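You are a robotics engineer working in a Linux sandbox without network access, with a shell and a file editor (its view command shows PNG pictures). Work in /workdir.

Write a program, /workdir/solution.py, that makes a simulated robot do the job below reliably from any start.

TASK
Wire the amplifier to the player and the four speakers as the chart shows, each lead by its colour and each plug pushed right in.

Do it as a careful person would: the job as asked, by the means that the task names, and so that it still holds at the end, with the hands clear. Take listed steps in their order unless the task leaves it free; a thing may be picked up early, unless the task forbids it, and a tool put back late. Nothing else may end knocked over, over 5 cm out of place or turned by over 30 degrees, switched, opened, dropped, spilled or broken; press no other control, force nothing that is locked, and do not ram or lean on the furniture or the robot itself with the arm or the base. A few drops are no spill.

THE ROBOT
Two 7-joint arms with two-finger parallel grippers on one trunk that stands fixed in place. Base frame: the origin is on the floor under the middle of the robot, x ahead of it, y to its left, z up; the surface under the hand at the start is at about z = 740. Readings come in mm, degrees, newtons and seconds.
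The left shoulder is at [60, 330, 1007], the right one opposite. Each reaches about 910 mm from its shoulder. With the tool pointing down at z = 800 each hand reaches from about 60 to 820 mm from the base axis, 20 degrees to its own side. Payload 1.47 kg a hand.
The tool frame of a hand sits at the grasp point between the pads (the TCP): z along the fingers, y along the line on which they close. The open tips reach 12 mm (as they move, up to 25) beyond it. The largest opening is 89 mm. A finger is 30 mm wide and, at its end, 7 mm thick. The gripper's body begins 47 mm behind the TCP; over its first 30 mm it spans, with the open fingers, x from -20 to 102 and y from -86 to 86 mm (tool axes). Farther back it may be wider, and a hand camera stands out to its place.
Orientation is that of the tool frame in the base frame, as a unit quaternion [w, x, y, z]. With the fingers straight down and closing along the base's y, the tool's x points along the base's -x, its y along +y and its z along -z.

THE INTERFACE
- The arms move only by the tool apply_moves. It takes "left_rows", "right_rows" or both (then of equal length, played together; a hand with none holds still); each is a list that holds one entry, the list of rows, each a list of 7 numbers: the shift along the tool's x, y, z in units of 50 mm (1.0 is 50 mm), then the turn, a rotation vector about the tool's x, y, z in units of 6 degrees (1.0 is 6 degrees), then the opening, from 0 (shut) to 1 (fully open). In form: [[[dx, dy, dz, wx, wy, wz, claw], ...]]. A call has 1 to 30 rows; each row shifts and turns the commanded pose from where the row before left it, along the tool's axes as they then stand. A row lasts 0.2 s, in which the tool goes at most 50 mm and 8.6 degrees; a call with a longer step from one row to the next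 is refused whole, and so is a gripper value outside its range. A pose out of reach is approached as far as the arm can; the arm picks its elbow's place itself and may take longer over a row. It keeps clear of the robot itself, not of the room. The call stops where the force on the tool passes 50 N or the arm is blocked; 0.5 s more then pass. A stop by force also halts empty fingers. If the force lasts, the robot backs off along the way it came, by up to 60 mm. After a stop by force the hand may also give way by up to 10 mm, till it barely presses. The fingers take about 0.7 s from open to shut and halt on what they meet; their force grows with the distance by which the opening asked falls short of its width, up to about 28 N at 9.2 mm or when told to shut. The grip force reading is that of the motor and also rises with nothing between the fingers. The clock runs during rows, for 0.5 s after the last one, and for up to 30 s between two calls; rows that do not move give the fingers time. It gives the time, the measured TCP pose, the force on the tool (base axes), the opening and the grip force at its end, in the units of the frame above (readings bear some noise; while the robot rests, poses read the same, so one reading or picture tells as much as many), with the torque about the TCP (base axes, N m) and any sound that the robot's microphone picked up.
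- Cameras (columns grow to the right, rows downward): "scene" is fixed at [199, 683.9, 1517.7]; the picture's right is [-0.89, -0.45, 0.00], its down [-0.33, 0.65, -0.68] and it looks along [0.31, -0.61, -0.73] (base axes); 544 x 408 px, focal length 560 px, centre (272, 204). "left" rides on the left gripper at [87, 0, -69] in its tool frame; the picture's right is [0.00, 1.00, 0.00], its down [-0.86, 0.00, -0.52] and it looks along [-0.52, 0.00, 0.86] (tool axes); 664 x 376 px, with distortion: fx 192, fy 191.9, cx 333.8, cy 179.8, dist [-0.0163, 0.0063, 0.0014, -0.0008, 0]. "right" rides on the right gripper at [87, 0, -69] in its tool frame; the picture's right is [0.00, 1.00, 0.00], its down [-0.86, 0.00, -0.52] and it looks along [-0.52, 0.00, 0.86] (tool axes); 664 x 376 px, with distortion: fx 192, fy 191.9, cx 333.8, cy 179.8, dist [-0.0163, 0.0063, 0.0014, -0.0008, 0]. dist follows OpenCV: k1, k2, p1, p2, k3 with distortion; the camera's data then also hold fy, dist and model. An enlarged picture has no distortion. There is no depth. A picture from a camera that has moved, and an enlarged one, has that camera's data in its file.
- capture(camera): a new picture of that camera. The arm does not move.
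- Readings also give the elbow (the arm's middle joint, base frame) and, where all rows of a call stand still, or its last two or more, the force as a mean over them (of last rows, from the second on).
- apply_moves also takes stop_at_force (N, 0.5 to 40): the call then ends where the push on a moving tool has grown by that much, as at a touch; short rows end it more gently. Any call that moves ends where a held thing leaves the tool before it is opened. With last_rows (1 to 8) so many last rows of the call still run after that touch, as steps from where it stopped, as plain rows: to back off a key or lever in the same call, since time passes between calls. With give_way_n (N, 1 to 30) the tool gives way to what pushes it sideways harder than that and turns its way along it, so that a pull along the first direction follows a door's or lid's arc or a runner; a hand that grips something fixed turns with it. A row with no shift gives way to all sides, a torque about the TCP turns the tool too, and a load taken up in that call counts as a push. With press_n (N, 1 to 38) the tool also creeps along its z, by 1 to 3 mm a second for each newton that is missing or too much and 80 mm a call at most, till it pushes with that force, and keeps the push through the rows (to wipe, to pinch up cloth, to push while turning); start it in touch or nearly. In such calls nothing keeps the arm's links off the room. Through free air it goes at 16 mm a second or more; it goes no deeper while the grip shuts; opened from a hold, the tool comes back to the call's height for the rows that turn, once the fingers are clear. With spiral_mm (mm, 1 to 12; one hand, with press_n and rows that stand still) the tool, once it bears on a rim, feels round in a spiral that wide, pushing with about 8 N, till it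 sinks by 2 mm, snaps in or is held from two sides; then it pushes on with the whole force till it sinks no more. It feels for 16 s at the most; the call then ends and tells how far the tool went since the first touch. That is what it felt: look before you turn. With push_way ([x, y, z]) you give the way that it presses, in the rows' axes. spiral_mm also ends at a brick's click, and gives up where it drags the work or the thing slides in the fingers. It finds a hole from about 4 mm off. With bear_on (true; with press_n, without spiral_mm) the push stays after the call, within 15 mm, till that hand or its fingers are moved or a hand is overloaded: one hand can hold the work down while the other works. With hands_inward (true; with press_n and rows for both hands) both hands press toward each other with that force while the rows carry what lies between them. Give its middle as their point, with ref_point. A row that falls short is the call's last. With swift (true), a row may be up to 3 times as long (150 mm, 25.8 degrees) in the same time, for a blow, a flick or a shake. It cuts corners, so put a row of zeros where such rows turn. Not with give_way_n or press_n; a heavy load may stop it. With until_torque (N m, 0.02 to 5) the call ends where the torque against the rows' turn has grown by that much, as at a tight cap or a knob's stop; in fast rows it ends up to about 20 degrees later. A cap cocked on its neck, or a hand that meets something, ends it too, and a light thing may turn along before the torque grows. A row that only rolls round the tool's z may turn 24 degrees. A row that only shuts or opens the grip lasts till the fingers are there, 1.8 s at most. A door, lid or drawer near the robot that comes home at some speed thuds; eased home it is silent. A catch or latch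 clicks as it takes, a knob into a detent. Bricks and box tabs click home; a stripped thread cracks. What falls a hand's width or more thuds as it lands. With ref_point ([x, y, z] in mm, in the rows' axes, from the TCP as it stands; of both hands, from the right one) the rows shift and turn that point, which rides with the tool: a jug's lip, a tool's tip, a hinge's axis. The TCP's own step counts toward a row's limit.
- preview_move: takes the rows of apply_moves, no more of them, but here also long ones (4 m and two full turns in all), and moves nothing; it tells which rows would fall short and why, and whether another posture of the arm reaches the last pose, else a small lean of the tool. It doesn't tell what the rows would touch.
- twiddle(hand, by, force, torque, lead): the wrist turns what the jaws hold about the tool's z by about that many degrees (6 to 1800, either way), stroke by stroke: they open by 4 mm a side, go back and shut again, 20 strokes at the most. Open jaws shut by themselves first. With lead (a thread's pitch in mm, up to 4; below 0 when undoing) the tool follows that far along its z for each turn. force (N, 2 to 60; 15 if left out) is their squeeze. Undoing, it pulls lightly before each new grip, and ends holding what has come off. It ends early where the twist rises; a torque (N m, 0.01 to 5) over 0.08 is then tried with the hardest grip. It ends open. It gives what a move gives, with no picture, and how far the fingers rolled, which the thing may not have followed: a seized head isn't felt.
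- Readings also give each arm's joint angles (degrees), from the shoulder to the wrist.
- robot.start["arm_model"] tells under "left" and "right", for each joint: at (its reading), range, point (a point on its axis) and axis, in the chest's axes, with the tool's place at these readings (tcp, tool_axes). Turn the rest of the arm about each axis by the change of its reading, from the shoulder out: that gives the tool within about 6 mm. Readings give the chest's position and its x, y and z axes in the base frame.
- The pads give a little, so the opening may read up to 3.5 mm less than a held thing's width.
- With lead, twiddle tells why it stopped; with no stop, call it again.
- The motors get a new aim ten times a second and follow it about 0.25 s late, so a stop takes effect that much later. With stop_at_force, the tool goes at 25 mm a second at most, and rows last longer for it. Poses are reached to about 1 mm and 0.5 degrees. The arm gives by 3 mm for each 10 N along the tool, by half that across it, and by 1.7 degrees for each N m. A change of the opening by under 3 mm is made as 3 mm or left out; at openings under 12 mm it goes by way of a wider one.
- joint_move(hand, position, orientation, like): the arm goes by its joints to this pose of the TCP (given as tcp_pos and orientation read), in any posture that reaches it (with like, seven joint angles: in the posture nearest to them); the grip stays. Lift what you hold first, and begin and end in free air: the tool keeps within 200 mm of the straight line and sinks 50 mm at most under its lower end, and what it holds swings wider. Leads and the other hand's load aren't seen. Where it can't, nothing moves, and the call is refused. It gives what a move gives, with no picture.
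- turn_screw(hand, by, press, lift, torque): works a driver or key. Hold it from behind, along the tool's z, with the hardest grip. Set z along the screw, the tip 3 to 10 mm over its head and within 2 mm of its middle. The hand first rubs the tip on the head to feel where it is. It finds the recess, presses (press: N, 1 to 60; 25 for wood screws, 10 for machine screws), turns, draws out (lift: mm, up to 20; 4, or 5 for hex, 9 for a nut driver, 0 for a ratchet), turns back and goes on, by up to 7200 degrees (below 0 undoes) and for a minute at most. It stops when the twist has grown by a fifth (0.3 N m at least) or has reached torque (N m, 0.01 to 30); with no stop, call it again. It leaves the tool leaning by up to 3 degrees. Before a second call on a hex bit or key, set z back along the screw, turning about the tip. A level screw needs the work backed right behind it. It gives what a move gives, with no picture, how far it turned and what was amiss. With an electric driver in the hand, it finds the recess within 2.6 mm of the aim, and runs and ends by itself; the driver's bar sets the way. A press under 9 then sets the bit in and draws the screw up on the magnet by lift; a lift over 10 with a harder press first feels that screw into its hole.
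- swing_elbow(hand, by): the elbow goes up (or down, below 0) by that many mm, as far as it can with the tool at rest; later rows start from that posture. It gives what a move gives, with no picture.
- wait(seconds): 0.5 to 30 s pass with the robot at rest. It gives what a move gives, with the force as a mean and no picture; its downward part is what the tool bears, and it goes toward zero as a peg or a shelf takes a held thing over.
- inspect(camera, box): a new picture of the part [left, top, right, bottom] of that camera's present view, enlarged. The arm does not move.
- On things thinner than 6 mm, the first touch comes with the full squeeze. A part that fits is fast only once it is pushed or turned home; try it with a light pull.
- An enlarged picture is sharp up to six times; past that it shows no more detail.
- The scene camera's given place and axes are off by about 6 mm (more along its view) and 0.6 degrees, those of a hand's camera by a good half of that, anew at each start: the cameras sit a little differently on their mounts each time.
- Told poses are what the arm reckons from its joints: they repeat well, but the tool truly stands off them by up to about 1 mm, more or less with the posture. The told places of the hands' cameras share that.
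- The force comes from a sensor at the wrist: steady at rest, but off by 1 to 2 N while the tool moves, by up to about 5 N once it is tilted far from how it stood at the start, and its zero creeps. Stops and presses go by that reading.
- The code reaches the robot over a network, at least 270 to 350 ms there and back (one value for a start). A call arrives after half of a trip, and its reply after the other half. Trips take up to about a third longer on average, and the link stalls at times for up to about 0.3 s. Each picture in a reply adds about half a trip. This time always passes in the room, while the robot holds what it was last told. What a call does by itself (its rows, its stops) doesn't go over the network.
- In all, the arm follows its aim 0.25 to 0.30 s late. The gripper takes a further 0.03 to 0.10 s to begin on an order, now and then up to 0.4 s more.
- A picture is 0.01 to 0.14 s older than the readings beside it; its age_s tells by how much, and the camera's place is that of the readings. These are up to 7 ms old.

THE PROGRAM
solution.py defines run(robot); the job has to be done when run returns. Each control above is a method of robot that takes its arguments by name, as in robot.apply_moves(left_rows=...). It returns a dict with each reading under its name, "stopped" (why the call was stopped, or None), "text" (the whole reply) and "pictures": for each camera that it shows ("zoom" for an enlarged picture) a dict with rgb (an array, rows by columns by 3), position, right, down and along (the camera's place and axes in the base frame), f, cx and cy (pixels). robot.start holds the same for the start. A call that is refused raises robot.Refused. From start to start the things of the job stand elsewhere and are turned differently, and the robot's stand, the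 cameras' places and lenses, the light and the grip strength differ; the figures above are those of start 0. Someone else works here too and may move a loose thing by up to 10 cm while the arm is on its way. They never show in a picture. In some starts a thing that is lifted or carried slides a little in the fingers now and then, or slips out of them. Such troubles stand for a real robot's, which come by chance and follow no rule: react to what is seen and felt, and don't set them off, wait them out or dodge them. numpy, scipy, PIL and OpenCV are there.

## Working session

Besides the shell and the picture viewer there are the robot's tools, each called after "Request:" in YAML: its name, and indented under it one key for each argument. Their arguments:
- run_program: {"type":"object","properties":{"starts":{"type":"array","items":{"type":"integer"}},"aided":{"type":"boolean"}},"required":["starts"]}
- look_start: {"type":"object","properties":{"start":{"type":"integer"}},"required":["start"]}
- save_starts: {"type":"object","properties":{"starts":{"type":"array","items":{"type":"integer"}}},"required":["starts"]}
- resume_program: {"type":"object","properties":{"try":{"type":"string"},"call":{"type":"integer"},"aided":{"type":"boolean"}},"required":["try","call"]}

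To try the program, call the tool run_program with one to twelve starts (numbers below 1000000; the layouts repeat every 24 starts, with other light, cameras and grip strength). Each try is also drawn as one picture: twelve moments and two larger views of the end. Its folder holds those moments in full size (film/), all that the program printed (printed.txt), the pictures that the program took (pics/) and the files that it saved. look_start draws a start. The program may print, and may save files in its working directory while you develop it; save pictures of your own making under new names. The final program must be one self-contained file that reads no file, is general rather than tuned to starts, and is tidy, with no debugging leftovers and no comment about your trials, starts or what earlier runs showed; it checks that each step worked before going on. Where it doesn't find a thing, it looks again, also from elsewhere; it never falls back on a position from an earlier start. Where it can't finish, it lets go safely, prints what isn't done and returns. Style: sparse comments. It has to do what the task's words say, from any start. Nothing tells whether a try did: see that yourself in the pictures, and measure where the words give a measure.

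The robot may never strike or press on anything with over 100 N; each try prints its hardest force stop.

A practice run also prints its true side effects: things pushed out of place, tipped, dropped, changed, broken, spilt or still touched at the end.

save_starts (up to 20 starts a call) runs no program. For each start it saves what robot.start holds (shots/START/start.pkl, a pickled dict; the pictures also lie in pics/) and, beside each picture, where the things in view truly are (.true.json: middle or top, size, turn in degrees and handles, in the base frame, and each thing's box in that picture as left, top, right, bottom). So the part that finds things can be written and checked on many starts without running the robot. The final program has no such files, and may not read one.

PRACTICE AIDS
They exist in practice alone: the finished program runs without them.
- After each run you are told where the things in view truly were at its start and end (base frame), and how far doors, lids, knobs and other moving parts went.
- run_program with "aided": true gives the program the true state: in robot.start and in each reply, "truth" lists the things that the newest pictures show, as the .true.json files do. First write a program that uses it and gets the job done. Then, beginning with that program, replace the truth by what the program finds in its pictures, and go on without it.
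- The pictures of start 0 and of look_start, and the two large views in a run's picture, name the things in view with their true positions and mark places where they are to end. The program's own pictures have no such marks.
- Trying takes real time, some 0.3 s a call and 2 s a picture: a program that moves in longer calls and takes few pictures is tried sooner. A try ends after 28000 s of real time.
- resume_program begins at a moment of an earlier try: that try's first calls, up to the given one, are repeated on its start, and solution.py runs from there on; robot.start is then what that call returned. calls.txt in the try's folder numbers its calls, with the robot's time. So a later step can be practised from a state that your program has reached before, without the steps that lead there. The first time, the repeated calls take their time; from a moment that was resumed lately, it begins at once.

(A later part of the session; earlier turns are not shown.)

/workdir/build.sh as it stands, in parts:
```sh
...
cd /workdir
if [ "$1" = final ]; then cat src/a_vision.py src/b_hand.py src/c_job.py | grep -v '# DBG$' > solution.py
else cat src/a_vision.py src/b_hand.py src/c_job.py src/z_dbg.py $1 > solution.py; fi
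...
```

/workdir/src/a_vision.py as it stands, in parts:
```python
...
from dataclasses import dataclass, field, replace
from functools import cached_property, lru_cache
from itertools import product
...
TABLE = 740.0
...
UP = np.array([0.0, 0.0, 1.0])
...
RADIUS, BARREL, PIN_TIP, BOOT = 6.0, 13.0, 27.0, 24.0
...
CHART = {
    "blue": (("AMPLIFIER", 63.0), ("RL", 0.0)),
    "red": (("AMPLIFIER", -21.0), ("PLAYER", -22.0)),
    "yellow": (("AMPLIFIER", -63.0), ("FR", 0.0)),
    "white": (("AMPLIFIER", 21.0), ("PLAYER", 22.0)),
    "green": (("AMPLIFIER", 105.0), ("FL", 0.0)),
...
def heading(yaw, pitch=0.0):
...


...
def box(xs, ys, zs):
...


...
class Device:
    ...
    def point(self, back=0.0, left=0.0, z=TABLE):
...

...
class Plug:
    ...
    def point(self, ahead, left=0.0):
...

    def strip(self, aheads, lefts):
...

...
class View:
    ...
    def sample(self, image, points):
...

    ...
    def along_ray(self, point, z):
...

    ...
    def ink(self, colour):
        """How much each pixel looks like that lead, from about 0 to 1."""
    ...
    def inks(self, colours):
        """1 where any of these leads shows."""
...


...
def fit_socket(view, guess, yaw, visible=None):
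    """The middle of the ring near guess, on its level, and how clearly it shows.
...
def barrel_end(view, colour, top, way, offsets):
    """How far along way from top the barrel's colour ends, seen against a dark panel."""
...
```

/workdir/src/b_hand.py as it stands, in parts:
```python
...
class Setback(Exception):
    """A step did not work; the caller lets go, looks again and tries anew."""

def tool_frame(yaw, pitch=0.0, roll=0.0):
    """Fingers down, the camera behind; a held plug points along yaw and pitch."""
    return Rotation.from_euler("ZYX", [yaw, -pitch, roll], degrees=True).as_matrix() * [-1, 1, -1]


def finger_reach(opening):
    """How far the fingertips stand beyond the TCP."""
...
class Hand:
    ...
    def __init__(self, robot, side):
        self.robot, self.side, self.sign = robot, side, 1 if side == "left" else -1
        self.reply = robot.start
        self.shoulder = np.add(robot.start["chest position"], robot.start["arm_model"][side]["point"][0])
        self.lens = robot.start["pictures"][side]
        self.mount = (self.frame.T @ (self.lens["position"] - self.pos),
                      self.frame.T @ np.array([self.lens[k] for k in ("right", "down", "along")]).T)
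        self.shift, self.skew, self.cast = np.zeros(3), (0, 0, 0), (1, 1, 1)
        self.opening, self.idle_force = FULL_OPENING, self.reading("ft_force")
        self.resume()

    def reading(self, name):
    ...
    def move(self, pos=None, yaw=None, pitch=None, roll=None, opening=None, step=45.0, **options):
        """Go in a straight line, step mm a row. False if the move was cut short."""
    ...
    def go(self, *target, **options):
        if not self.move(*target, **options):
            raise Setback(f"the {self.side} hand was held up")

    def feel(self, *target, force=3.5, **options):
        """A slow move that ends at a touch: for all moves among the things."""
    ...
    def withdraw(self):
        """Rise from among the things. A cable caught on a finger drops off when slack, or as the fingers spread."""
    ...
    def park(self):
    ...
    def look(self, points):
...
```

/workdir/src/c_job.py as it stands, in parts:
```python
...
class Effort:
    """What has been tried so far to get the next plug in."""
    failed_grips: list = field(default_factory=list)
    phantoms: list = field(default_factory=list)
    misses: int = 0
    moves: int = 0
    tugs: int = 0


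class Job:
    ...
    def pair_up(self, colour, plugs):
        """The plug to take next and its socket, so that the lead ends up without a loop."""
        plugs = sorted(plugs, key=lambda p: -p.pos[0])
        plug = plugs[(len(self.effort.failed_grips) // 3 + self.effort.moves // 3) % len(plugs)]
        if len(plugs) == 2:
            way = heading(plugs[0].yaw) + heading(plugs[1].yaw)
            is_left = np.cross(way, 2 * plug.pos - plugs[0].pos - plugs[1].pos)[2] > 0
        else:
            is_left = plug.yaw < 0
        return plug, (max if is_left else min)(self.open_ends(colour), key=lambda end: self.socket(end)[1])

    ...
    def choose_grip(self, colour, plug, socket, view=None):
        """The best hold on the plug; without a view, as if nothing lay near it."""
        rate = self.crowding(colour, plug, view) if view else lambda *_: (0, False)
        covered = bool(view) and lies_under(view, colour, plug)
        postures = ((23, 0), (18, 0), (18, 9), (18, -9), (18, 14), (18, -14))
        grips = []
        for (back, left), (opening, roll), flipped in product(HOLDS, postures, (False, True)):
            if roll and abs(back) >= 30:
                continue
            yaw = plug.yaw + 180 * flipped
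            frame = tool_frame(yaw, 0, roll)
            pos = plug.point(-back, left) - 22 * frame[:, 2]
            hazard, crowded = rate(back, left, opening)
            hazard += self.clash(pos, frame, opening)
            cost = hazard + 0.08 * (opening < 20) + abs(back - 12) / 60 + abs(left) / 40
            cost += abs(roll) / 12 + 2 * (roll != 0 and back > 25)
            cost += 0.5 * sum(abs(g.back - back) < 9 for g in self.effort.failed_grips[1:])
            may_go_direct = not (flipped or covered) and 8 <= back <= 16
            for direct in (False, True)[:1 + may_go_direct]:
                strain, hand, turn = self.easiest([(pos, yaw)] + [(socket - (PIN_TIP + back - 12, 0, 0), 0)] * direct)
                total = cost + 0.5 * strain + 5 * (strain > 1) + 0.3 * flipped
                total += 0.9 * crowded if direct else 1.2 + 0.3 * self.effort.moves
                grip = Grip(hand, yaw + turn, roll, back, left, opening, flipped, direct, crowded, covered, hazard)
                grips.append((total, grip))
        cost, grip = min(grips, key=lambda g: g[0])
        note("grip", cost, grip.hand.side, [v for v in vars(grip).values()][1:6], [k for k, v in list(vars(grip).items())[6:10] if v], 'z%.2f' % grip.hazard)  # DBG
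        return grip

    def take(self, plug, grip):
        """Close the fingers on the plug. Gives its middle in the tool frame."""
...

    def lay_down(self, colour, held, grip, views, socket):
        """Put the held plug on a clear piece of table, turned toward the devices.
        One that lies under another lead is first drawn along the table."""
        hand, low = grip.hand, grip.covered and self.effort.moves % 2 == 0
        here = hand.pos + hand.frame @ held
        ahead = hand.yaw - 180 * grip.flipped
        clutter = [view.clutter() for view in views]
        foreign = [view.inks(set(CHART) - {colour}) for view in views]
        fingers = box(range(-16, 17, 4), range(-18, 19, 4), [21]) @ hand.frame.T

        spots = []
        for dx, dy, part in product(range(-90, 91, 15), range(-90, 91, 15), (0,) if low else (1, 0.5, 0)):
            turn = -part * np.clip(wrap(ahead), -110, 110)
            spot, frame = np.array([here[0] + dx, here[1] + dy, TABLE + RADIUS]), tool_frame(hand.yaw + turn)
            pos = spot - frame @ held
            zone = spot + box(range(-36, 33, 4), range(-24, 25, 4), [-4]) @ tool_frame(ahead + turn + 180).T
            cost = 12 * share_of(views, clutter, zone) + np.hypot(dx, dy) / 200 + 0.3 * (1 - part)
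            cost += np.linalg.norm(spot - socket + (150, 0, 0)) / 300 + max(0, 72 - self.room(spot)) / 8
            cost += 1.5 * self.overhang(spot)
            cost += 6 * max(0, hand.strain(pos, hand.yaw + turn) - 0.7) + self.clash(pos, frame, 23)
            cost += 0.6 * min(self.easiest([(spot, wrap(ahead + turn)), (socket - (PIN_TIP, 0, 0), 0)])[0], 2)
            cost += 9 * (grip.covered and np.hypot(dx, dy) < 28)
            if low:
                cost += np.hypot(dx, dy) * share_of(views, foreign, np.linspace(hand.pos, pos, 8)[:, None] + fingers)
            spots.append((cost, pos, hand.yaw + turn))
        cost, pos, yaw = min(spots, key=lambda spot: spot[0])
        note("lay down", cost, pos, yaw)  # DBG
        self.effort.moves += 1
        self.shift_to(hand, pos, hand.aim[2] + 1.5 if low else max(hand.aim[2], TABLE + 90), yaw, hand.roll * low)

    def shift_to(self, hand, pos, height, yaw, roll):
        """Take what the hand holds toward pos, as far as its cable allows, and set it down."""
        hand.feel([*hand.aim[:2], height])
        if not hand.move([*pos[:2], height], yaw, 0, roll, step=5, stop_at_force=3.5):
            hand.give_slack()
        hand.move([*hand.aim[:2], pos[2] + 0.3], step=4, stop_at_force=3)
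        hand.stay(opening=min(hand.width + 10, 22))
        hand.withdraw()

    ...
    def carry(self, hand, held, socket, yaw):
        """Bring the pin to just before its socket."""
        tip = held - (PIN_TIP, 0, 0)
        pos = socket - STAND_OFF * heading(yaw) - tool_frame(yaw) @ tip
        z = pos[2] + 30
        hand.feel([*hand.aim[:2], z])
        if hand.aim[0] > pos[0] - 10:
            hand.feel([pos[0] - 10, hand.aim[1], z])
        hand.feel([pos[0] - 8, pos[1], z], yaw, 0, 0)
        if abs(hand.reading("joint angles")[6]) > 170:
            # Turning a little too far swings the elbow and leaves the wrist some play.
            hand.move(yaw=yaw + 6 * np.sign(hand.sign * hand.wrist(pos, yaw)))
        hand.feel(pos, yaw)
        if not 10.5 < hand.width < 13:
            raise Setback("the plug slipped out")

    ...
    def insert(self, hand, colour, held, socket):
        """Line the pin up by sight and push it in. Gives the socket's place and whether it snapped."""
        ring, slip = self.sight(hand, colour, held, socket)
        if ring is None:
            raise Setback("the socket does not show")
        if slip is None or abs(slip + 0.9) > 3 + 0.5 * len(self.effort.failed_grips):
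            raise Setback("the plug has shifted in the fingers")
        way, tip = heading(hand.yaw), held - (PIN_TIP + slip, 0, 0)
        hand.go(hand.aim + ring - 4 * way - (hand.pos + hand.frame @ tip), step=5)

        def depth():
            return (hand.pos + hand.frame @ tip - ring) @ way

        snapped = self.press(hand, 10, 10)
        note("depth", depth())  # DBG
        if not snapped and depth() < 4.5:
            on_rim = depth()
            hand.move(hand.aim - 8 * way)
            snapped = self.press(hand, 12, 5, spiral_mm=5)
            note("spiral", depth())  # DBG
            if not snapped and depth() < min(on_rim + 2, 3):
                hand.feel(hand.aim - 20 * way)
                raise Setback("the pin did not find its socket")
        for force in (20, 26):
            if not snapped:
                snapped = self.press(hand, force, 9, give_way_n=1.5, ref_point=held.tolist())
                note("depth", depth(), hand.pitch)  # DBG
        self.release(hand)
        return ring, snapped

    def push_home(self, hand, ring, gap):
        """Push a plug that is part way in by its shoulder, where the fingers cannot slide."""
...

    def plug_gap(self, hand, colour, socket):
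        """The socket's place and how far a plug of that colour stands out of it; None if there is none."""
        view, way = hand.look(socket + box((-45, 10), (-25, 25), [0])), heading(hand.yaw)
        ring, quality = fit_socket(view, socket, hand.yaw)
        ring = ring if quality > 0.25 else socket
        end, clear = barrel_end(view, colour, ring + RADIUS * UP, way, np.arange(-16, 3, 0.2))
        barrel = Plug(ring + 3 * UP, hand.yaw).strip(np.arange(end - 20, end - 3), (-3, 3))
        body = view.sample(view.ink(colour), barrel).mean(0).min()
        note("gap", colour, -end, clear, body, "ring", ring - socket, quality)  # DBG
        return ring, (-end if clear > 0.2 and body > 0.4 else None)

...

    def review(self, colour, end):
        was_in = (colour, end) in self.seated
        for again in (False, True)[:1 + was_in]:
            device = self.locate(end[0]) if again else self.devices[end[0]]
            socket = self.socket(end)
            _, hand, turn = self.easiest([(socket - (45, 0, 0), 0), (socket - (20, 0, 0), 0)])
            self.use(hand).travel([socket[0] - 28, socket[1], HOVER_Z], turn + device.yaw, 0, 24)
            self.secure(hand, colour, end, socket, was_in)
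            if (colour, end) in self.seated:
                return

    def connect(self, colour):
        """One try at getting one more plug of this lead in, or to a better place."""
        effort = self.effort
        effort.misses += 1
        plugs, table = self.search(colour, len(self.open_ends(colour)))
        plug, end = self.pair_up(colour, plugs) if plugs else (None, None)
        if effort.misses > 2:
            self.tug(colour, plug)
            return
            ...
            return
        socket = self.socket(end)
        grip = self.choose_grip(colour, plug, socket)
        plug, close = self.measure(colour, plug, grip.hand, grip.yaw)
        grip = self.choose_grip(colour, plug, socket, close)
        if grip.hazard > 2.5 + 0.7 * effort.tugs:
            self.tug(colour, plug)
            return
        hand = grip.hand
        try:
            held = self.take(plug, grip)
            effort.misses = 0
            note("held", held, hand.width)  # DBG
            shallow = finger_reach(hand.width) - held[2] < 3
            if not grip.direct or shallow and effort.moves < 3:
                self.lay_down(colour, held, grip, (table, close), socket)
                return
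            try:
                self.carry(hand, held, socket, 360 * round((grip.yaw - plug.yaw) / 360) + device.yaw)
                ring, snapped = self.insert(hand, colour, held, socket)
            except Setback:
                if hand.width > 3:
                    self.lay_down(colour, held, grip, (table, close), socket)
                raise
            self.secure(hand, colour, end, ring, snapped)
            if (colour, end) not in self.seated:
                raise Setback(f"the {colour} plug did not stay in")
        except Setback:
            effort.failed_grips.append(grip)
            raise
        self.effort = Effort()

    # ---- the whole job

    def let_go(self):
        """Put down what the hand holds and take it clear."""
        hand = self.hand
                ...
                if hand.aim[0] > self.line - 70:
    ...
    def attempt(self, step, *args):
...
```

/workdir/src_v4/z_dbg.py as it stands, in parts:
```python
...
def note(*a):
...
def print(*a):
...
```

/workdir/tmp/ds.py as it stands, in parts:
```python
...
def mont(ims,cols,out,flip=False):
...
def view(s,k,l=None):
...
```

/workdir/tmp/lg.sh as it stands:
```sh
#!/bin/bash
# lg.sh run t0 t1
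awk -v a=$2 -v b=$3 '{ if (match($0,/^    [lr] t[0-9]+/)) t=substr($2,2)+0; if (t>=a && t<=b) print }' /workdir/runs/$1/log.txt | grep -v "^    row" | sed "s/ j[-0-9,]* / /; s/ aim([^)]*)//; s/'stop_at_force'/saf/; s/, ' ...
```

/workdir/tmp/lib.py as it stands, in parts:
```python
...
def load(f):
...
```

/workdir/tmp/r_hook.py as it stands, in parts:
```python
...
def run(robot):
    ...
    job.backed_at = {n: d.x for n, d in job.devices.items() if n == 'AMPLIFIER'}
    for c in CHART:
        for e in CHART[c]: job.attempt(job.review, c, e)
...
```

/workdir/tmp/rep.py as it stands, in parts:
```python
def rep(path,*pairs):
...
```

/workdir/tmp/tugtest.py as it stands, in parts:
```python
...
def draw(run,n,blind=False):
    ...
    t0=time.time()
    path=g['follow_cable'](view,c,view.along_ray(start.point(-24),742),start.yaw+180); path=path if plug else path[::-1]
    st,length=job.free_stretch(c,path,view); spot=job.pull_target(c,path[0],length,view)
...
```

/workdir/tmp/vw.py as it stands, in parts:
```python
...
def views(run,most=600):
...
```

View /workdir/tmp/m0.png

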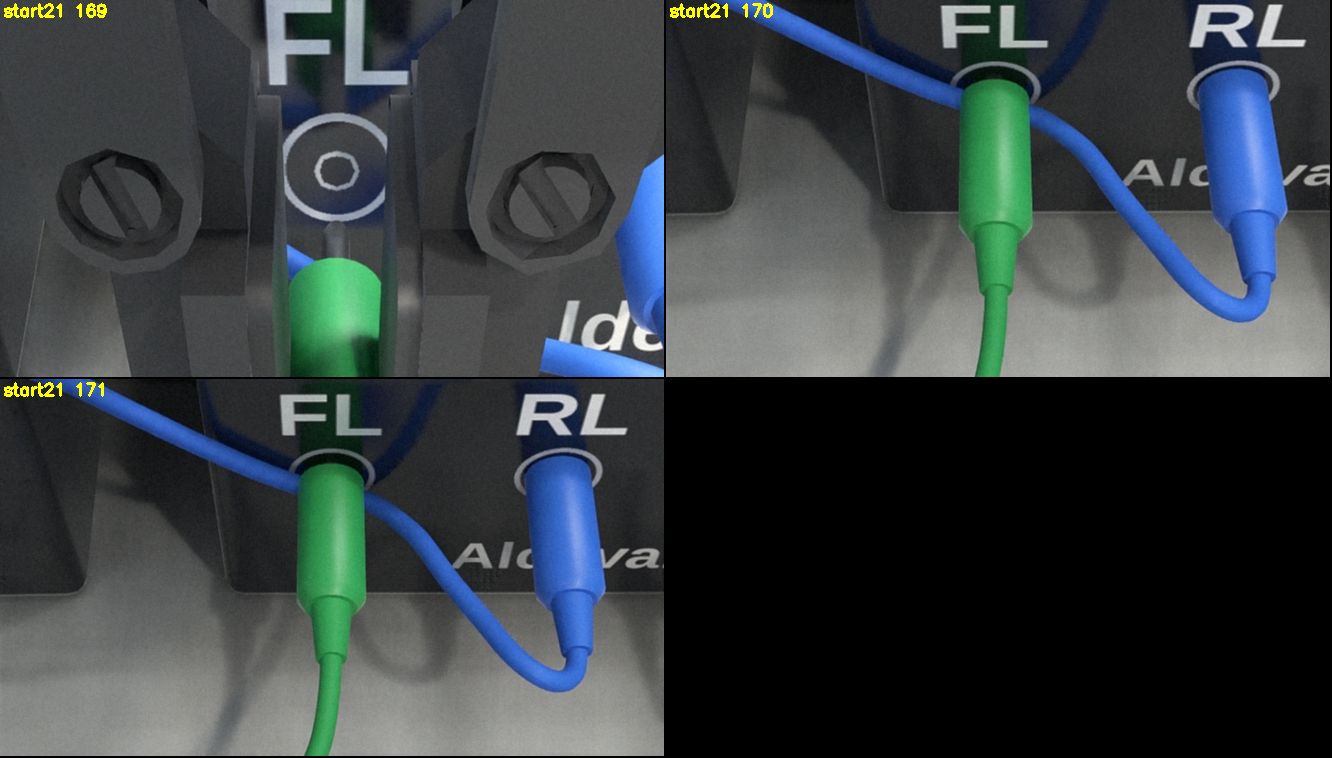

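```bash
cd /workdir; python - <<'E'
import sys; sys.path[:0]=['/workdir/tmp']
import vw,cv2,numpy as np,re
from ds import mont
ims=[]
for s in (16,17,18,19,20,21,22,23,25,28,31,35):
    run='024_start%d'%s
    L=open('runs/%s/log.txt'%run).read().split('\n')
    n=[int(L[i-1].split()[1]) for i,l in enumerate(L) if ' search purple' in l and L[i-1].startswith('    view')][0]
    im=cv2.imdecode(vw.views(run)[n][1]['rgb'],1)[::-1,::-1][:250].copy(); im=cv2.resize(im,None,fx=.75,fy=.75,interpolation=cv2.INTER_AREA)
    cv2.putText(im,'%d v%d'%(s,n),(3,180),0,.5,(255,255,0),2); ims.append(im)
mont(ims,3,'/workdir/tmp/m0.png')
E
python tmp/sm.py 024_start21 -f | cut -c1-200 | head -9
```

```text
== 024_start21
   cal0.05 cal0.64 cal0.47 slid:RR push:AMP push:FL push:RL push:PLA push:RR
  [170] blue S v11 ((430.8,237.1,747.0),-112.5,-2.72,0.81) g1.31 l (246.7,14,12,0,18) (direct) z0.06 h23.4/11.2 LAY0.67
  [231] blue S v18 ((394.3,252.3,745.9),-96.6,0.06,0.76) g2.11 l (263.0,0,-8,0,23) (crowded) z0.28 h22.7/11.2 LAY0.69
  [288] blue S v24 ((334.2,281.0,749.2),-47.6,-10.6,0.78) g2.13 l (312.4,0,-8,0,23) () z0.00 h20.9/11.6 LAY0.61
  [348] blue S v30 ((302.0,244.6,746.1),83.7,-4.3,0.78) g2.25 l (84.5,0,3,0,23) () z0.00 h20.7/11.6 LAY0.46
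  [399] blue S v36 ((315.9,255.0,747.4),-73.6,-2.50,0.74) g0.34 l (286.7,0,8,0,23) (direct) z0.00 h19.7/11.2 s0.20 d1.75 SPIRAL6.5 d13.1 d15.5 R(T,0.40)
  [477] blue S v44 ((424.3,225.5,746.6),110.5,-4.2,0.82) g1.28 l (111.0,-9,8,0,18) (direct) z0.38 h21.9/12.0 LAY0.62
  [527] blue S v50 ((367.4,263.0,745.8),41.3,-5.3,0.75) g1.80 l (42.5,0,8,0,23) (direct,crowded) z0.83 <left the tool> h22.4/11.6 LAY0.40 <left the tool>
```

View /workdir/tmp/m0.png

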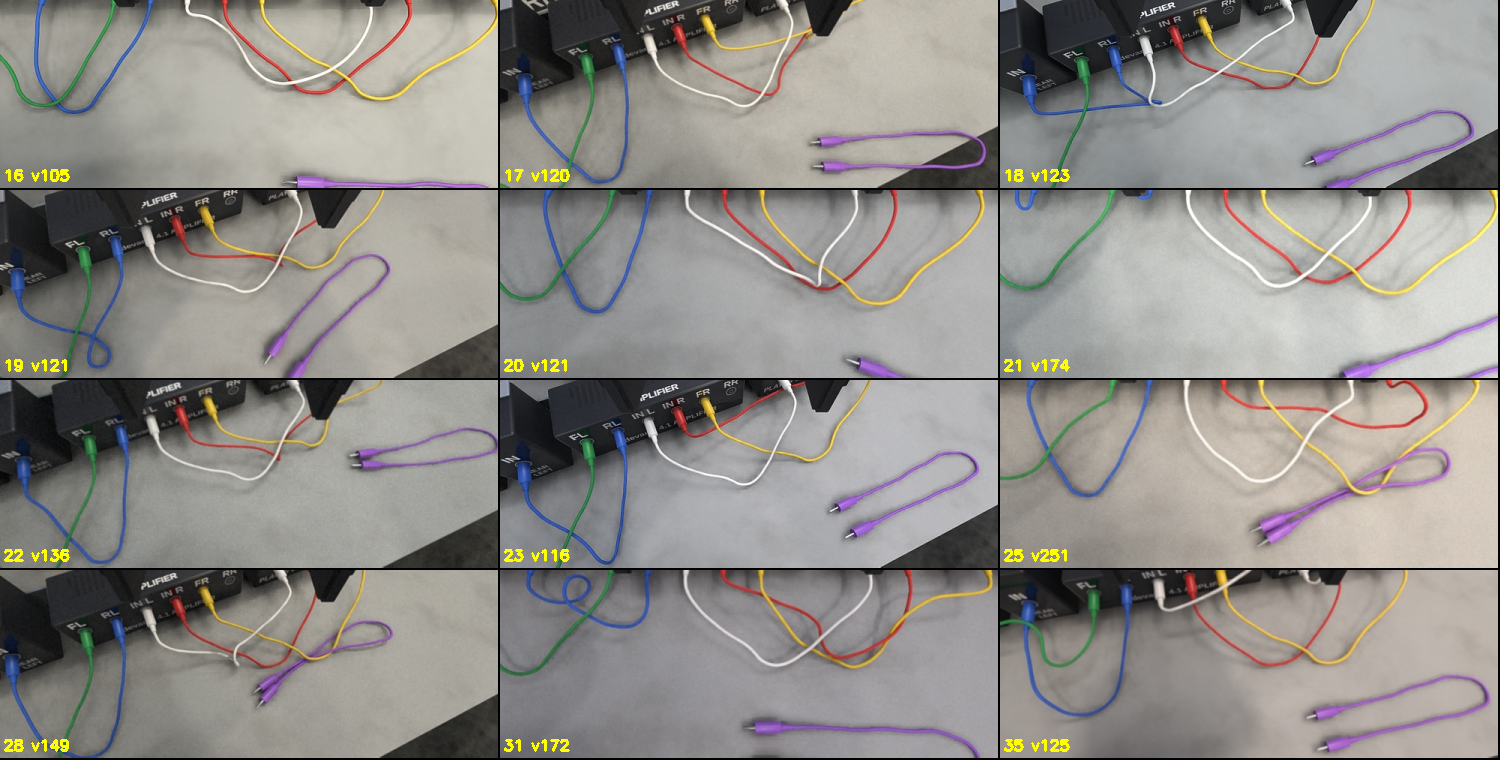

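```bash
cd /workdir; tmp/lg.sh 024_start25 622 668 170 | sed 's/ T([^)]*)//' | grep -v "view\|search"| head -24; echo; tmp/lg.sh 024_start28 832 850 170 | sed 's/ T([^)]*)//'| head -9;  tmp/lg.sh 024_start28 916 945 170 | sed 's/ T([^)]*)//' | grep -A5 cable; python tmp/vw.py 024_start25 65 76 111 024_start28 95 112 024_start35 89
```

```text
    r t622 n2 yaw0/-10/0 at(366.0,23.6,960.3) F(-0.50,0.40,0.20) w88.8  
    r t625 n5 yaw0/15/0 at(440.0,-173.0,970.1) F(0.70,0.20,0.80) w88.8  
[625] locate FR (484.8,-172.8,0.02) 0.96
[625] grip 0.08 right (50.0,0,12,0,23) (direct) z0.00
    r t628 n8 yaw50/0/0 at(353.3,81.2,878.6) F(0.20,-0.10,-0.10) w29.6  
    r t630 n3 yaw50/0/0 at(446.9,62.1,877.6) F(0.20,0.20,0.20) w29.6  
[630] measure yellow (404.3,10.7,746.0) (404.1,10.5,748.1) ((403.8,9.7,747.2),49.0,-3.7,0.81)
[630] grip 0.08 right (50.0,0,12,0,23) (direct) z0.00
    r t633 n2 yaw50/0/0 at(397.0,0.60,876.7) F(0.50,0.10,0.00) w22.8  
    r t638 n18 yaw50/0/0 at(396.9,1.00,788.8) F(0.40,0.30,0.10) w22.8 {saf: 5} 
    r t640 n8 yaw50/0/0 at(396.7,1.10,767.0) F(0.30,0.30,-0.30) w22.8 {saf: 4} 
    r t641 n1 yaw50/0/0 at(396.7,1.10,767.2) F(0.40,0.20,0.40) w12.0  
[641] held (-11.9,0.00,21.2) 12.0
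    r t645 n14 yaw50/0/0 at(396.9,0.50,837.2) F(0.60,0.40,-0.10) w12.0 {saf: 3.5} 
    r t651 n36 yaw0/0/0 at(415.2,-107.0,836.5) F(1.20,2.40,-0.40) w12.0 {saf: 3.5} ["stopped in row 25 (right hand): FORCE
[650] lay down 0.53 (384.7,-148.1,767.2) 0.00
    r t653 n1 yaw18/0/0 at(415.2,-107.0,836.5) F(1.00,2.10,-1.00) w12.0 {saf: 3.5} 
    r t654 n11 yaw0/0/0 at(410.5,-112.8,836.8) F(1.10,3.2,-0.60) w11.6 {saf: 3.5} ["stopped in row 4 (right hand): FORCE
    r t656 n4 yaw14/1/0 at(414.3,-95.5,836.2) F(0.20,0.20,-0.30) w11.6 {saf: 4} 
    r t659 n18 yaw14/1/0 at(414.4,-94.2,803.1) F(-0.40,0.70,0.80) w11.6 {saf: 3} ["stopped in row 11 (right hand): FORCE
    r t660 n1 yaw14/1/1 at(413.9,-95.2,803.1) F(0.10,0.20,-0.30) w21.6  
    r t664 n15 yaw14/1/1 at(414.9,-94.3,878.3) F(0.40,0.10,-0.30) w21.6 {saf: 2.5} 
    r t666 n1 yaw14/1/1 at(414.7,-94.3,878.1) F(0.40,-0.10,-0.30) w88.8  
!! Setback: the right hand was held up

    l t832 n5 yaw346/-10/0 at(466.2,164.4,960.6) F(0.00,0.50,-0.40) w88.7  
    view 92
[832] search white (((440.1,76.1),100.0,1.29))
    l t835 n4 yaw346/15/0 at(540.4,133.9,970.1) F(0.30,-0.10,-0.20) w88.7  
    view 93
[834] locate AMPLIFIER (586.1,133.2,-0.09) 0.93
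[834] grip 0.00 left (100.0,0,12,0,23) (direct) z0.00
    l t838 n3 yaw346/0/0 at(419.5,133.9,969.9) F(0.10,0.00,0.00) w88.7  
    l t842 n0 yaw100/-0/0 at(360.1,80.6,969.4) F(0.00,-0.10,-0.20) w88.7 JM 
[927] cable ((418.3,-48.5,742.0),238.7,0.00,0.84)
    l t929 n2 yaw239/0/0 at(418.6,-49.1,877.3) F(0.20,0.00,-0.30) w19.7  
    l t934 n19 yaw239/0/0 at(418.8,-48.7,788.6) F(1.40,-0.10,0.50) w20.0 {saf: 5} 
    l t936 n8 yaw239/0/0 at(420.0,-49.0,771.7) F(2.00,0.10,2.80) w20.0 {saf: 4} ["stopped in row 8 (left hand): FORCE
    l t938 n1 yaw239/0/0 at(419.5,-48.7,772.2) F(2.30,-0.20,1.50) w20.0  
!! Setback: a finger landed on something
```

View /workdir/tmp/m0.png

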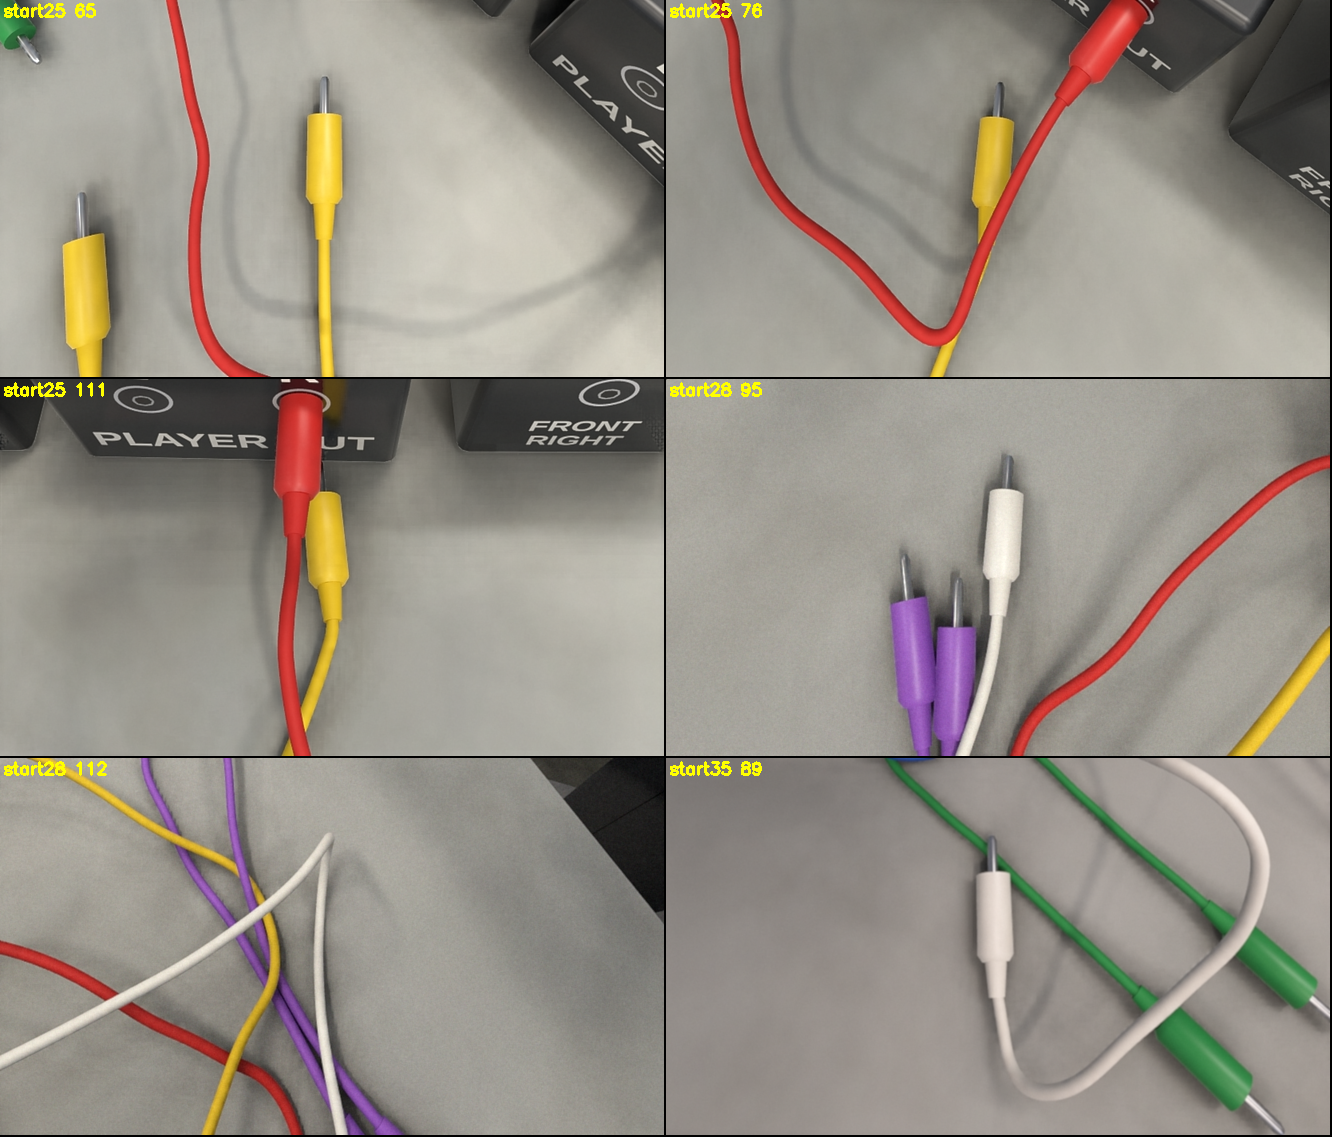

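```bash
cd /workdir; tmp/lg.sh 024_start25 850 893 150 | sed 's/ T([^)]*)//' | grep -A12 "stretch" | cut -c1-130; cat > tmp/twist.py <<'E'
import sys; sys.path[:0]=['tmp','src']
from tugtest import *
import glob
for run in sorted(glob.glob('runs/024_*')):
    run=run[5:]
    L=open('runs/%s/log.txt'%run).read().split('\n'); V=vw.views(run)
    def gv(n):
        _,p,sh,roll,cast,pos,frame,w,side=V[n]; p=dict(p); p['rgb']=cv2.imdecode(p['rgb'],1); return g['View'](p,sh,roll,cast)
    dev={}; seated={}; last=None; out=[]
    for i,l in enumerate(L):
        w=l.split()
        if len(w)<2: continue
        if w[1]=='locate' and w[3]!='None': dev[w[2]]=g['Device'](w[2],*eval(w[3]))
        if w[1]=='search' and w[3]!='()': last=(int(L[i-1].split()[1]),w[2],eval(w[3].replace('))',',))') if False else '['+w[3][1:-1]+']'))
        if w[1]=='RESULT' and w[4]=='True' and w[5]!='None':
            a,b=w[3][1:-1].split(','); S=seated.setdefault(w[2],[]); e=(a,float(b))
            if e in S: continue
            S.append(e)
            if len(S)==2 and last[1]==w[2]:
                (pos,yaw,sc)=last[2][0]; view=gv(last[0]); plug=g['Plug'](np.array([*pos,746.]),yaw)
                path=g['follow_cable'](view,w[2],view.along_ray(plug.point(-24),742),yaw+180)
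                d=np.diff(path,axis=0); h=np.degrees(np.unwrap(np.r_[np.radians(yaw+180),np.arctan2(d[:,1],d[:,0])]))
                s0,s1=(dev[x[0]].point(0,x[1],785) for x in S)
                seen=view.along_ray(s0-(37,0,0),742); dist=np.linalg.norm(path-seen,axis=1); k=dist.argmin()
                hk=h[max(k-1,0)]; T=hk-g['wrap'](hk)-h[0]
                goal=180 if s0[1]<s1[1] else -180
                out.append('%s v%d y%d L%d d%d D%d%s'%(w[2][:3],last[0],yaw,5*k,dist[k],T-goal,'*' if abs(T-goal)>180 else ''))
    print(run[9:],' | '.join(out))
E
python tmp/twist.py
```

```text
[850] stretch 1.47 ((370.6,-71.7,742.0),153.6,0.00,0.00) 70.0
[850] pull (-0.90,(283.0,-150.2,742.0))
    r t853 n2 yaw0/0/0 at(366.5,-93.0,960.4) F(0.10,0.10,0.10) w88.4  
    r t857 n0 yaw-206/-0/-0 at(360.5,-45.1,970.3) F(0.10,0.00,0.40) w88.4 JM 
    r t858 n3 yaw-206/0/0 at(316.2,-45.8,878.3) F(-0.10,0.20,0.40) w30.4  
    view 105
[858] cable ((371.0,-70.8,742.0),-206.4,0.00,0.78)
    r t860 n2 yaw-206/0/0 at(370.9,-70.6,878.0) F(0.50,0.20,0.40) w20.4  
    r t865 n19 yaw-206/0/0 at(371.0,-71.1,786.5) F(0.40,0.00,0.30) w20.4 {saf: 5} 
    r t867 n8 yaw-206/0/0 at(370.7,-70.1,768.5) F(0.50,0.30,1.90) w20.4 {saf: 4} ["stopped in row 8 (right hand): FORCE
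    r t868 n1 yaw-207/0/0 at(370.7,-70.1,768.5) F(0.40,0.70,2.00) w20.4  
    r t870 n1 yaw-207/0/0 at(370.6,-70.0,768.5) F(0.00,0.60,0.60) w2.4  
    r t871 n5 yaw-207/0/0 at(370.8,-71.0,793.7) F(0.00,0.20,0.40) w2.4 {saf: 3.5} 
16 blu v14 y-60 L325 d2 D60 | red v30 y60 L325 d4 D-60 | yel v46 y80 L380 d0 D-80 | whi v75 y40 L335 d3 D-40 | gre v97 y-120 L335 d1 D120 | pur v113 y110 L245 d202 D-110
17 blu v14 y-60 L315 d3 D60 | red v46 y50 L330 d8 D-50 | yel v80 y120 L375 d4 D-120 | whi v96 y-100 L320 d1 D99 | gre v112 y-100 L150 d180 D100 | pur v128 y100 L400 d41 D-99
18 blu v23 y-80 L225 d104 D440* | red v40 y80 L90 d107 D-80 | yel v62 y80 L385 d0 D-80 | whi v96 y-50 L320 d1 D50 | gre v114 y-110 L170 d159 D110 | pur v132 y110 L395 d51 D-109
19 blu v26 y-90 L225 d104 D450* | yel v81 y130 L365 d12 D-130 | whi v97 y-100 L320 d1 D99 | gre v113 y-110 L250 d81 D110 | pur v129 y90 L140 d253 D-90
20 blu v14 y-60 L315 d7 D60 | red v30 y80 L305 d5 D-80 | yel v46 y80 L380 d4 D-80 | whi v97 y-30 L0 d87 D30 | gre v113 y-100 L125 d194 D99 | pur v129 y100 L400 d38 D-99
21 blu v94 y-40 L255 d2 D-320* | red v110 y80 L305 d1 D-80 | yel v132 y100 L355 d1 D-99 | whi v148 y-100 L320 d3 D99 | gre v165 y-120 L290 d34 D120 | pur v182 y90 L185 d231 D-90
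22 blu v36 y-50 L315 d2 D50 | red v68 y70 L270 d90 D-430* | yel v84 y130 L365 d33 D-130 | whi v109 y-60 L320 d0 D60 | gre v127 y-110 L325 d1 D110 | pur v152 y80 L400 d18 D-80
23 blu v26 y-70 L315 d2 D70 | red v60 y60 L260 d3 D-59 | yel v76 y100 L115 d189 D-100 | whi v92 y-100 L325 d1 D99 | gre v108 y-110 L330 d2 D110 | pur v125 y100 L400 d29 D-99
25 blu v26 y-40 L310 d2 D40 | red v48 y70 L335 d3 D-69 | yel v175 y-60 L390 d6 D60 | whi v212 y-40 L325 d2 D40 | gre v243 y-20 L325 d2 D20 | pur v286 y170 L320 d99 D-170
28 blu v16 y-90 L325 d2 D90 | red v32 y40 L330 d2 D-39 | yel v54 y30 L400 d2 D-30 | whi v118 y80 L265 d1 D-80 | gre v141 y-100 L325 d1 D100 | pur v192 y-170 L40 d128 D-190*
31 blu v48 y70 L220 d1 D-70 | red v78 y60 L330 d2 D-59 | yel v112 y0 L390 d0 D0 | whi v146 y-80 L330 d1 D80 | gre v163 y-110 L325 d1 D110 | pur v180 y100 L180 d253 D-100
35 blu v26 y-110 L325 d2 D110 | red v42 y60 L330 d4 D-59 | yel v58 y90 L370 d1 D-90 | whi v101 y70 L300 d2 D290* | gre v117 y-130 L265 d57 D129 | pur v133 y100 L400 d34 D-99
```

```bash
cd /workdir; grep -h RESULT runs/024_*/log.txt | awk '{print $6}' | sort -n | uniq -c | tr '\n' ' '; python - <<'E'
import sys; sys.path.insert(0,'tmp')
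from rep import rep
rep('src/b_hand.py',
'''def tool_frame(''','''class Snag(Setback):
    """A move was cut short."""


def tool_frame(''',
'raise Setback(f"the {self.side} hand was held up")','raise Snag(f"the {self.side} hand was held up")')
rep('src/c_job.py',
'''    misses: int = 0
    moves: int = 0
    tugs: int = 0
''','''    misses: int = 0  # tries since the plug was last in the fingers
    fumbles: int = 0  # tries that failed with the plug in the fingers
    moves: int = 0
    tugs: int = 0

    @property
    def pull(self):
        """How hard the held lead may pull before a move is given up."""
        return 3.5 + min(self.fumbles, 4)

    @property
    def rounds(self):
        return (len(self.failed_grips) + self.fumbles) // 3 + self.moves // 3
''',
'plugs[(len(self.effort.failed_grips) // 3 + self.effort.moves // 3) % len(plugs)]','plugs[self.effort.rounds % len(plugs)]',
'for g in self.effort.failed_grips[1:])','for g in self.effort.failed_grips)',
'cost += 0.5 * sum(abs(g.back','cost += 0.9 * sum(abs(g.back',
'def lay_down(self, colour, held, grip, views, socket):','def lay_down(self, colour, plug, held, grip, views, socket):',
'"""Put the held plug on a clear piece of table, turned toward the devices.','"""Put the held plug on a clear piece of table near where it lay, turned toward the devices.',
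'''        here = hand.pos + hand.frame @ held
''','',
'np.array([here[0] + dx, here[1] + dy, TABLE + RADIUS])','np.array([*plug.pos[:2] + (dx, dy), TABLE + RADIUS])',
'''        hand.feel([*hand.aim[:2], height])
''','''        hand.feel([*hand.aim[:2], height], force=self.effort.pull)
''',
'roll, step=5, stop_at_force=3.5):','roll, step=5, stop_at_force=self.effort.pull):',
('        z = pos[2] + 30\n','        if abs(hand.reading("joint angles")[6]) > 170'),'''        z, feel = pos[2] + 30, partial(hand.feel, force=self.effort.pull)
        feel([*hand.aim[:2], z])
        if hand.aim[0] > pos[0] - 10:
            feel([pos[0] - 10, hand.aim[1], z])
        feel([pos[0] - 8, pos[1], z], yaw, 0, 0)
''',
'''        hand.feel(pos, yaw)
        if not 10.5''','''        feel(pos, yaw)
        if not 10.5''',
'abs(slip + 0.9) > 3 + 0.5 * len(self.effort.failed_grips):','abs(slip + 1) > 3.5 + 0.5 * self.effort.fumbles:',
('    def plug_gap(self','    def review('),'''    def wipe(self, hand, ring):
        """Stroke down the panel on both sides of a plug, to free a cable that is pinched under it."""
        way, lean, opening = heading(hand.yaw), 10, 17
        pos = ring + 12 * UP - 6 * way - tool_frame(hand.yaw, lean) @ (-15, 0, finger_reach(opening))
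        hand.go([*pos[:2], hand.aim[2]], pitch=lean, roll=0, opening=opening)
        hand.feel(pos)
        hand.move(pos + 10 * way, step=1, stop_at_force=2.5)
        hand.move(hand.aim - 34 * UP, step=3, stop_at_force=8)
        hand.move(hand.aim - 5 * way)
        hand.withdraw()
        hand.go(hand.aim - 8 * way, pitch=0)

    def plug_gap(self, view, colour, socket, yaw):
        """The socket's place and how far a plug of that colour stands out of it; None if there is none."""
        ring, quality = fit_socket(view, socket, yaw)
        ring = ring if quality > 0.25 else socket
        end, clear = barrel_end(view, colour, ring + RADIUS * UP, heading(yaw), np.arange(-16, 3, 0.2))
        barrel = Plug(ring + 3 * UP, yaw).strip(np.arange(end - 20, end - 3), (-3, 3))
        body = view.sample(view.ink(colour), barrel).mean(0).min()
        note("gap", colour, -end, clear, body, "ring", ring - socket, quality)  # DBG
        return ring, (-end if clear > 0.2 and body > 0.4 else None)

    def secure(self, hand, colour, end, ring, snapped):
        """Look at a socket from above, push its plug home if it stands out, and record whether it is in."""
        self.seated.discard((colour, end))
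        for pushes in range(4):
            view = hand.look(ring + box((-45, 10), (-25, 25), [0]))
            ring, gap = self.plug_gap(view, colour, ring, hand.yaw)
            note("RESULT", colour, end, snapped, gap)  # DBG
            if gap is None:
                return
            if gap < (2.5 if snapped and pushes > 1 else 1.2):
                self.seated.add((colour, end))
                return
            on_top = view.sample(view.inks(set(CHART) - {colour}), ring + box([-2], (-2, 0, 2), (5, 7))).mean() > 0.4
            if (snapped or pushes) and not on_top:
                self.wipe(hand, ring)
            snapped = self.push_home(hand, ring, gap) or snapped
        raise Setback(f"the {colour} plug will not go right in")

''',
('        hand = grip.hand\n        try:\n            held','    # ---- the whole job'),'''        try:
            held = self.take(plug, grip)
        except Setback:
            effort.failed_grips.append(grip)
            raise
        note("held", held, grip.hand.width)  # DBG
        effort.misses = 0
        try:
            self.deliver(colour, end, plug, held, grip, (table, close))
        except Setback as setback:
            effort.fumbles += 1
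            effort.misses = 2 * isinstance(setback, Snag)
            raise

''',
'''    def connect(self, colour):''','''    def deliver(self, colour, end, plug, held, grip, views):
        """Plug in what the hand holds, or lay it down for a better hold."""
        hand, socket = grip.hand, self.socket(end)
        shallow = finger_reach(hand.width) - held[2] < 3
        if not grip.direct or shallow and self.effort.moves < 3:
            self.lay_down(colour, plug, held, grip, views, socket)
            return
        try:
            self.carry(hand, held, socket, 360 * round((grip.yaw - plug.yaw) / 360) + self.devices[end[0]].yaw)
            ring, snapped = self.insert(hand, colour, held, socket)
        except Setback:
            if hand.width > 3:
                self.lay_down(colour, plug, held, grip, views, socket)
            raise
        self.secure(hand, colour, end, ring, snapped)
        if (colour, end) not in self.seated:
            raise Setback(f"the {colour} plug did not stay in")
        self.effort = Effort()

    def connect(self, colour):''')
rep('src/a_vision.py','cached_property, lru_cache','cached_property, lru_cache, partial')
import pickle
s=pickle.load(open('/workdir/shots/21/start.pkl','rb'))
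am={k:{'point':[list(map(float,s['arm_model'][k]['point'][0]))]} for k in ('left','right')}
h=open('tmp/r_hook.py').read()
import re
h=re.sub(r'arm_model=.*\)\n','arm_model=%r)\n'%am,h,1)
h=h[:h.index('    for c in CHART:')]+'''    job.attempt(job.review, 'green', CHART['green'][0])
    for h in job.hands: h.park()
    note("END", len(job.seated), 0)
'''
open('tmp/w_hook.py','w').write(h)
E
./build.sh tmp/w_hook.py; awk '$2>1531 && $2<1545' runs/024_start21/calls.txt
```

```text
     10 -0.40      56 -0.20      98 0.00      34 None      92 0.20      18 0.40       4 0.60       3 0.80       3 1.00       1 1.20       1 1.40       2 1.60       1 2.00       1 3.8 1485 solution.py
686 1532.3 s apply_moves
687 1532.9 s inspect
688 1534.4 s apply_moves
689 1540.6 s joint_move
690 1542.6 s apply_moves
691 1543.0 s inspect
692 1543.7 s inspect<stdin>:132: DeprecationWarning: 'count' is passed as positional argument
```

Request:
resume_program:
  try: "024_start21"
  call: 689

```text
start 21: the program ran to its end; ended at 1659 s after 50 calls; force stops 0; side effects: none; picture: runs/025_start21/film.png
truly, at the start (base frame, mm): white audio lead middle [357.0, 192.0, 743.0]; white jack plug middle [348.0, 92.0, 746.0], turned 161.0 degrees; white jack plug middle [314.0, 103.0, 746.0], turned 162.0 degrees; red audio lead middle [396.0, -64.0, 743.0]; red jack plug middle [424.0, 33.0, 746.0], turned -6.0 degrees; red jack plug middle [388.0, 36.0, 746.0], turned 175.0 degrees; green audio lead middle [272.0, 323.0, 743.0]; green jack plug middle [271.0, 224.0, 746.0], turned 169.0 degrees; green jack plug middle [235.0, 232.0, 746.0], turned 169.0 degrees; blue audio lead middle [441.0, 334.0, 743.0]; blue jack plug middle [430.0, 234.0, 746.0], turned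 157.0 degrees; blue jack plug middle [397.0, 248.0, 746.0], turned -24.0 degrees; yellow audio lead middle [336.0, -100.0, 742.0]; yellow jack plug middle [350.0, 12.0, 746.0], turned 1.0 degrees; yellow jack plug middle [314.0, 11.0, 746.0], turned 2.0 degrees; purple audio lead middle [283.0, -144.0, 742.0]
truly, at the end (base frame, mm): white audio lead middle [394.0, 56.0, 772.0]; white jack plug middle [474.0, 158.0, 785.0], turned -95.0 degrees; white jack plug middle [474.0, -47.0, 785.0], turned -92.0 degrees; red audio lead middle [396.0, 9.0, 768.0]; red jack plug middle [474.0, -91.0, 785.0], turned 89.0 degrees; red jack plug middle [474.0, 116.0, 785.0], turned -90.0 degrees; green audio lead middle [394.0, 337.0, 767.0]; green jack plug middle [474.0, 431.0, 785.0], turned -92.0 degrees; green jack plug middle [474.0, 242.0, 785.0], turned -87.0 degrees; blue audio lead middle [463.0, 288.0, 795.0]; blue jack plug middle [473.0, 330.0, 785.0], turned -90.0 degrees; blue jack plug middle [474.0, 200.0, 785.0], turned -91.0 degrees; yellow audio lead middle [391.0, -59.0, 772.0]; yellow jack plug middle [474.0, -186.0, 785.0], turned -90.0 degrees; yellow jack plug middle [474.0, 74.0, 785.0], turned -90.0 degrees; purple audio lead middle [283.0, -144.0, 742.0]
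```

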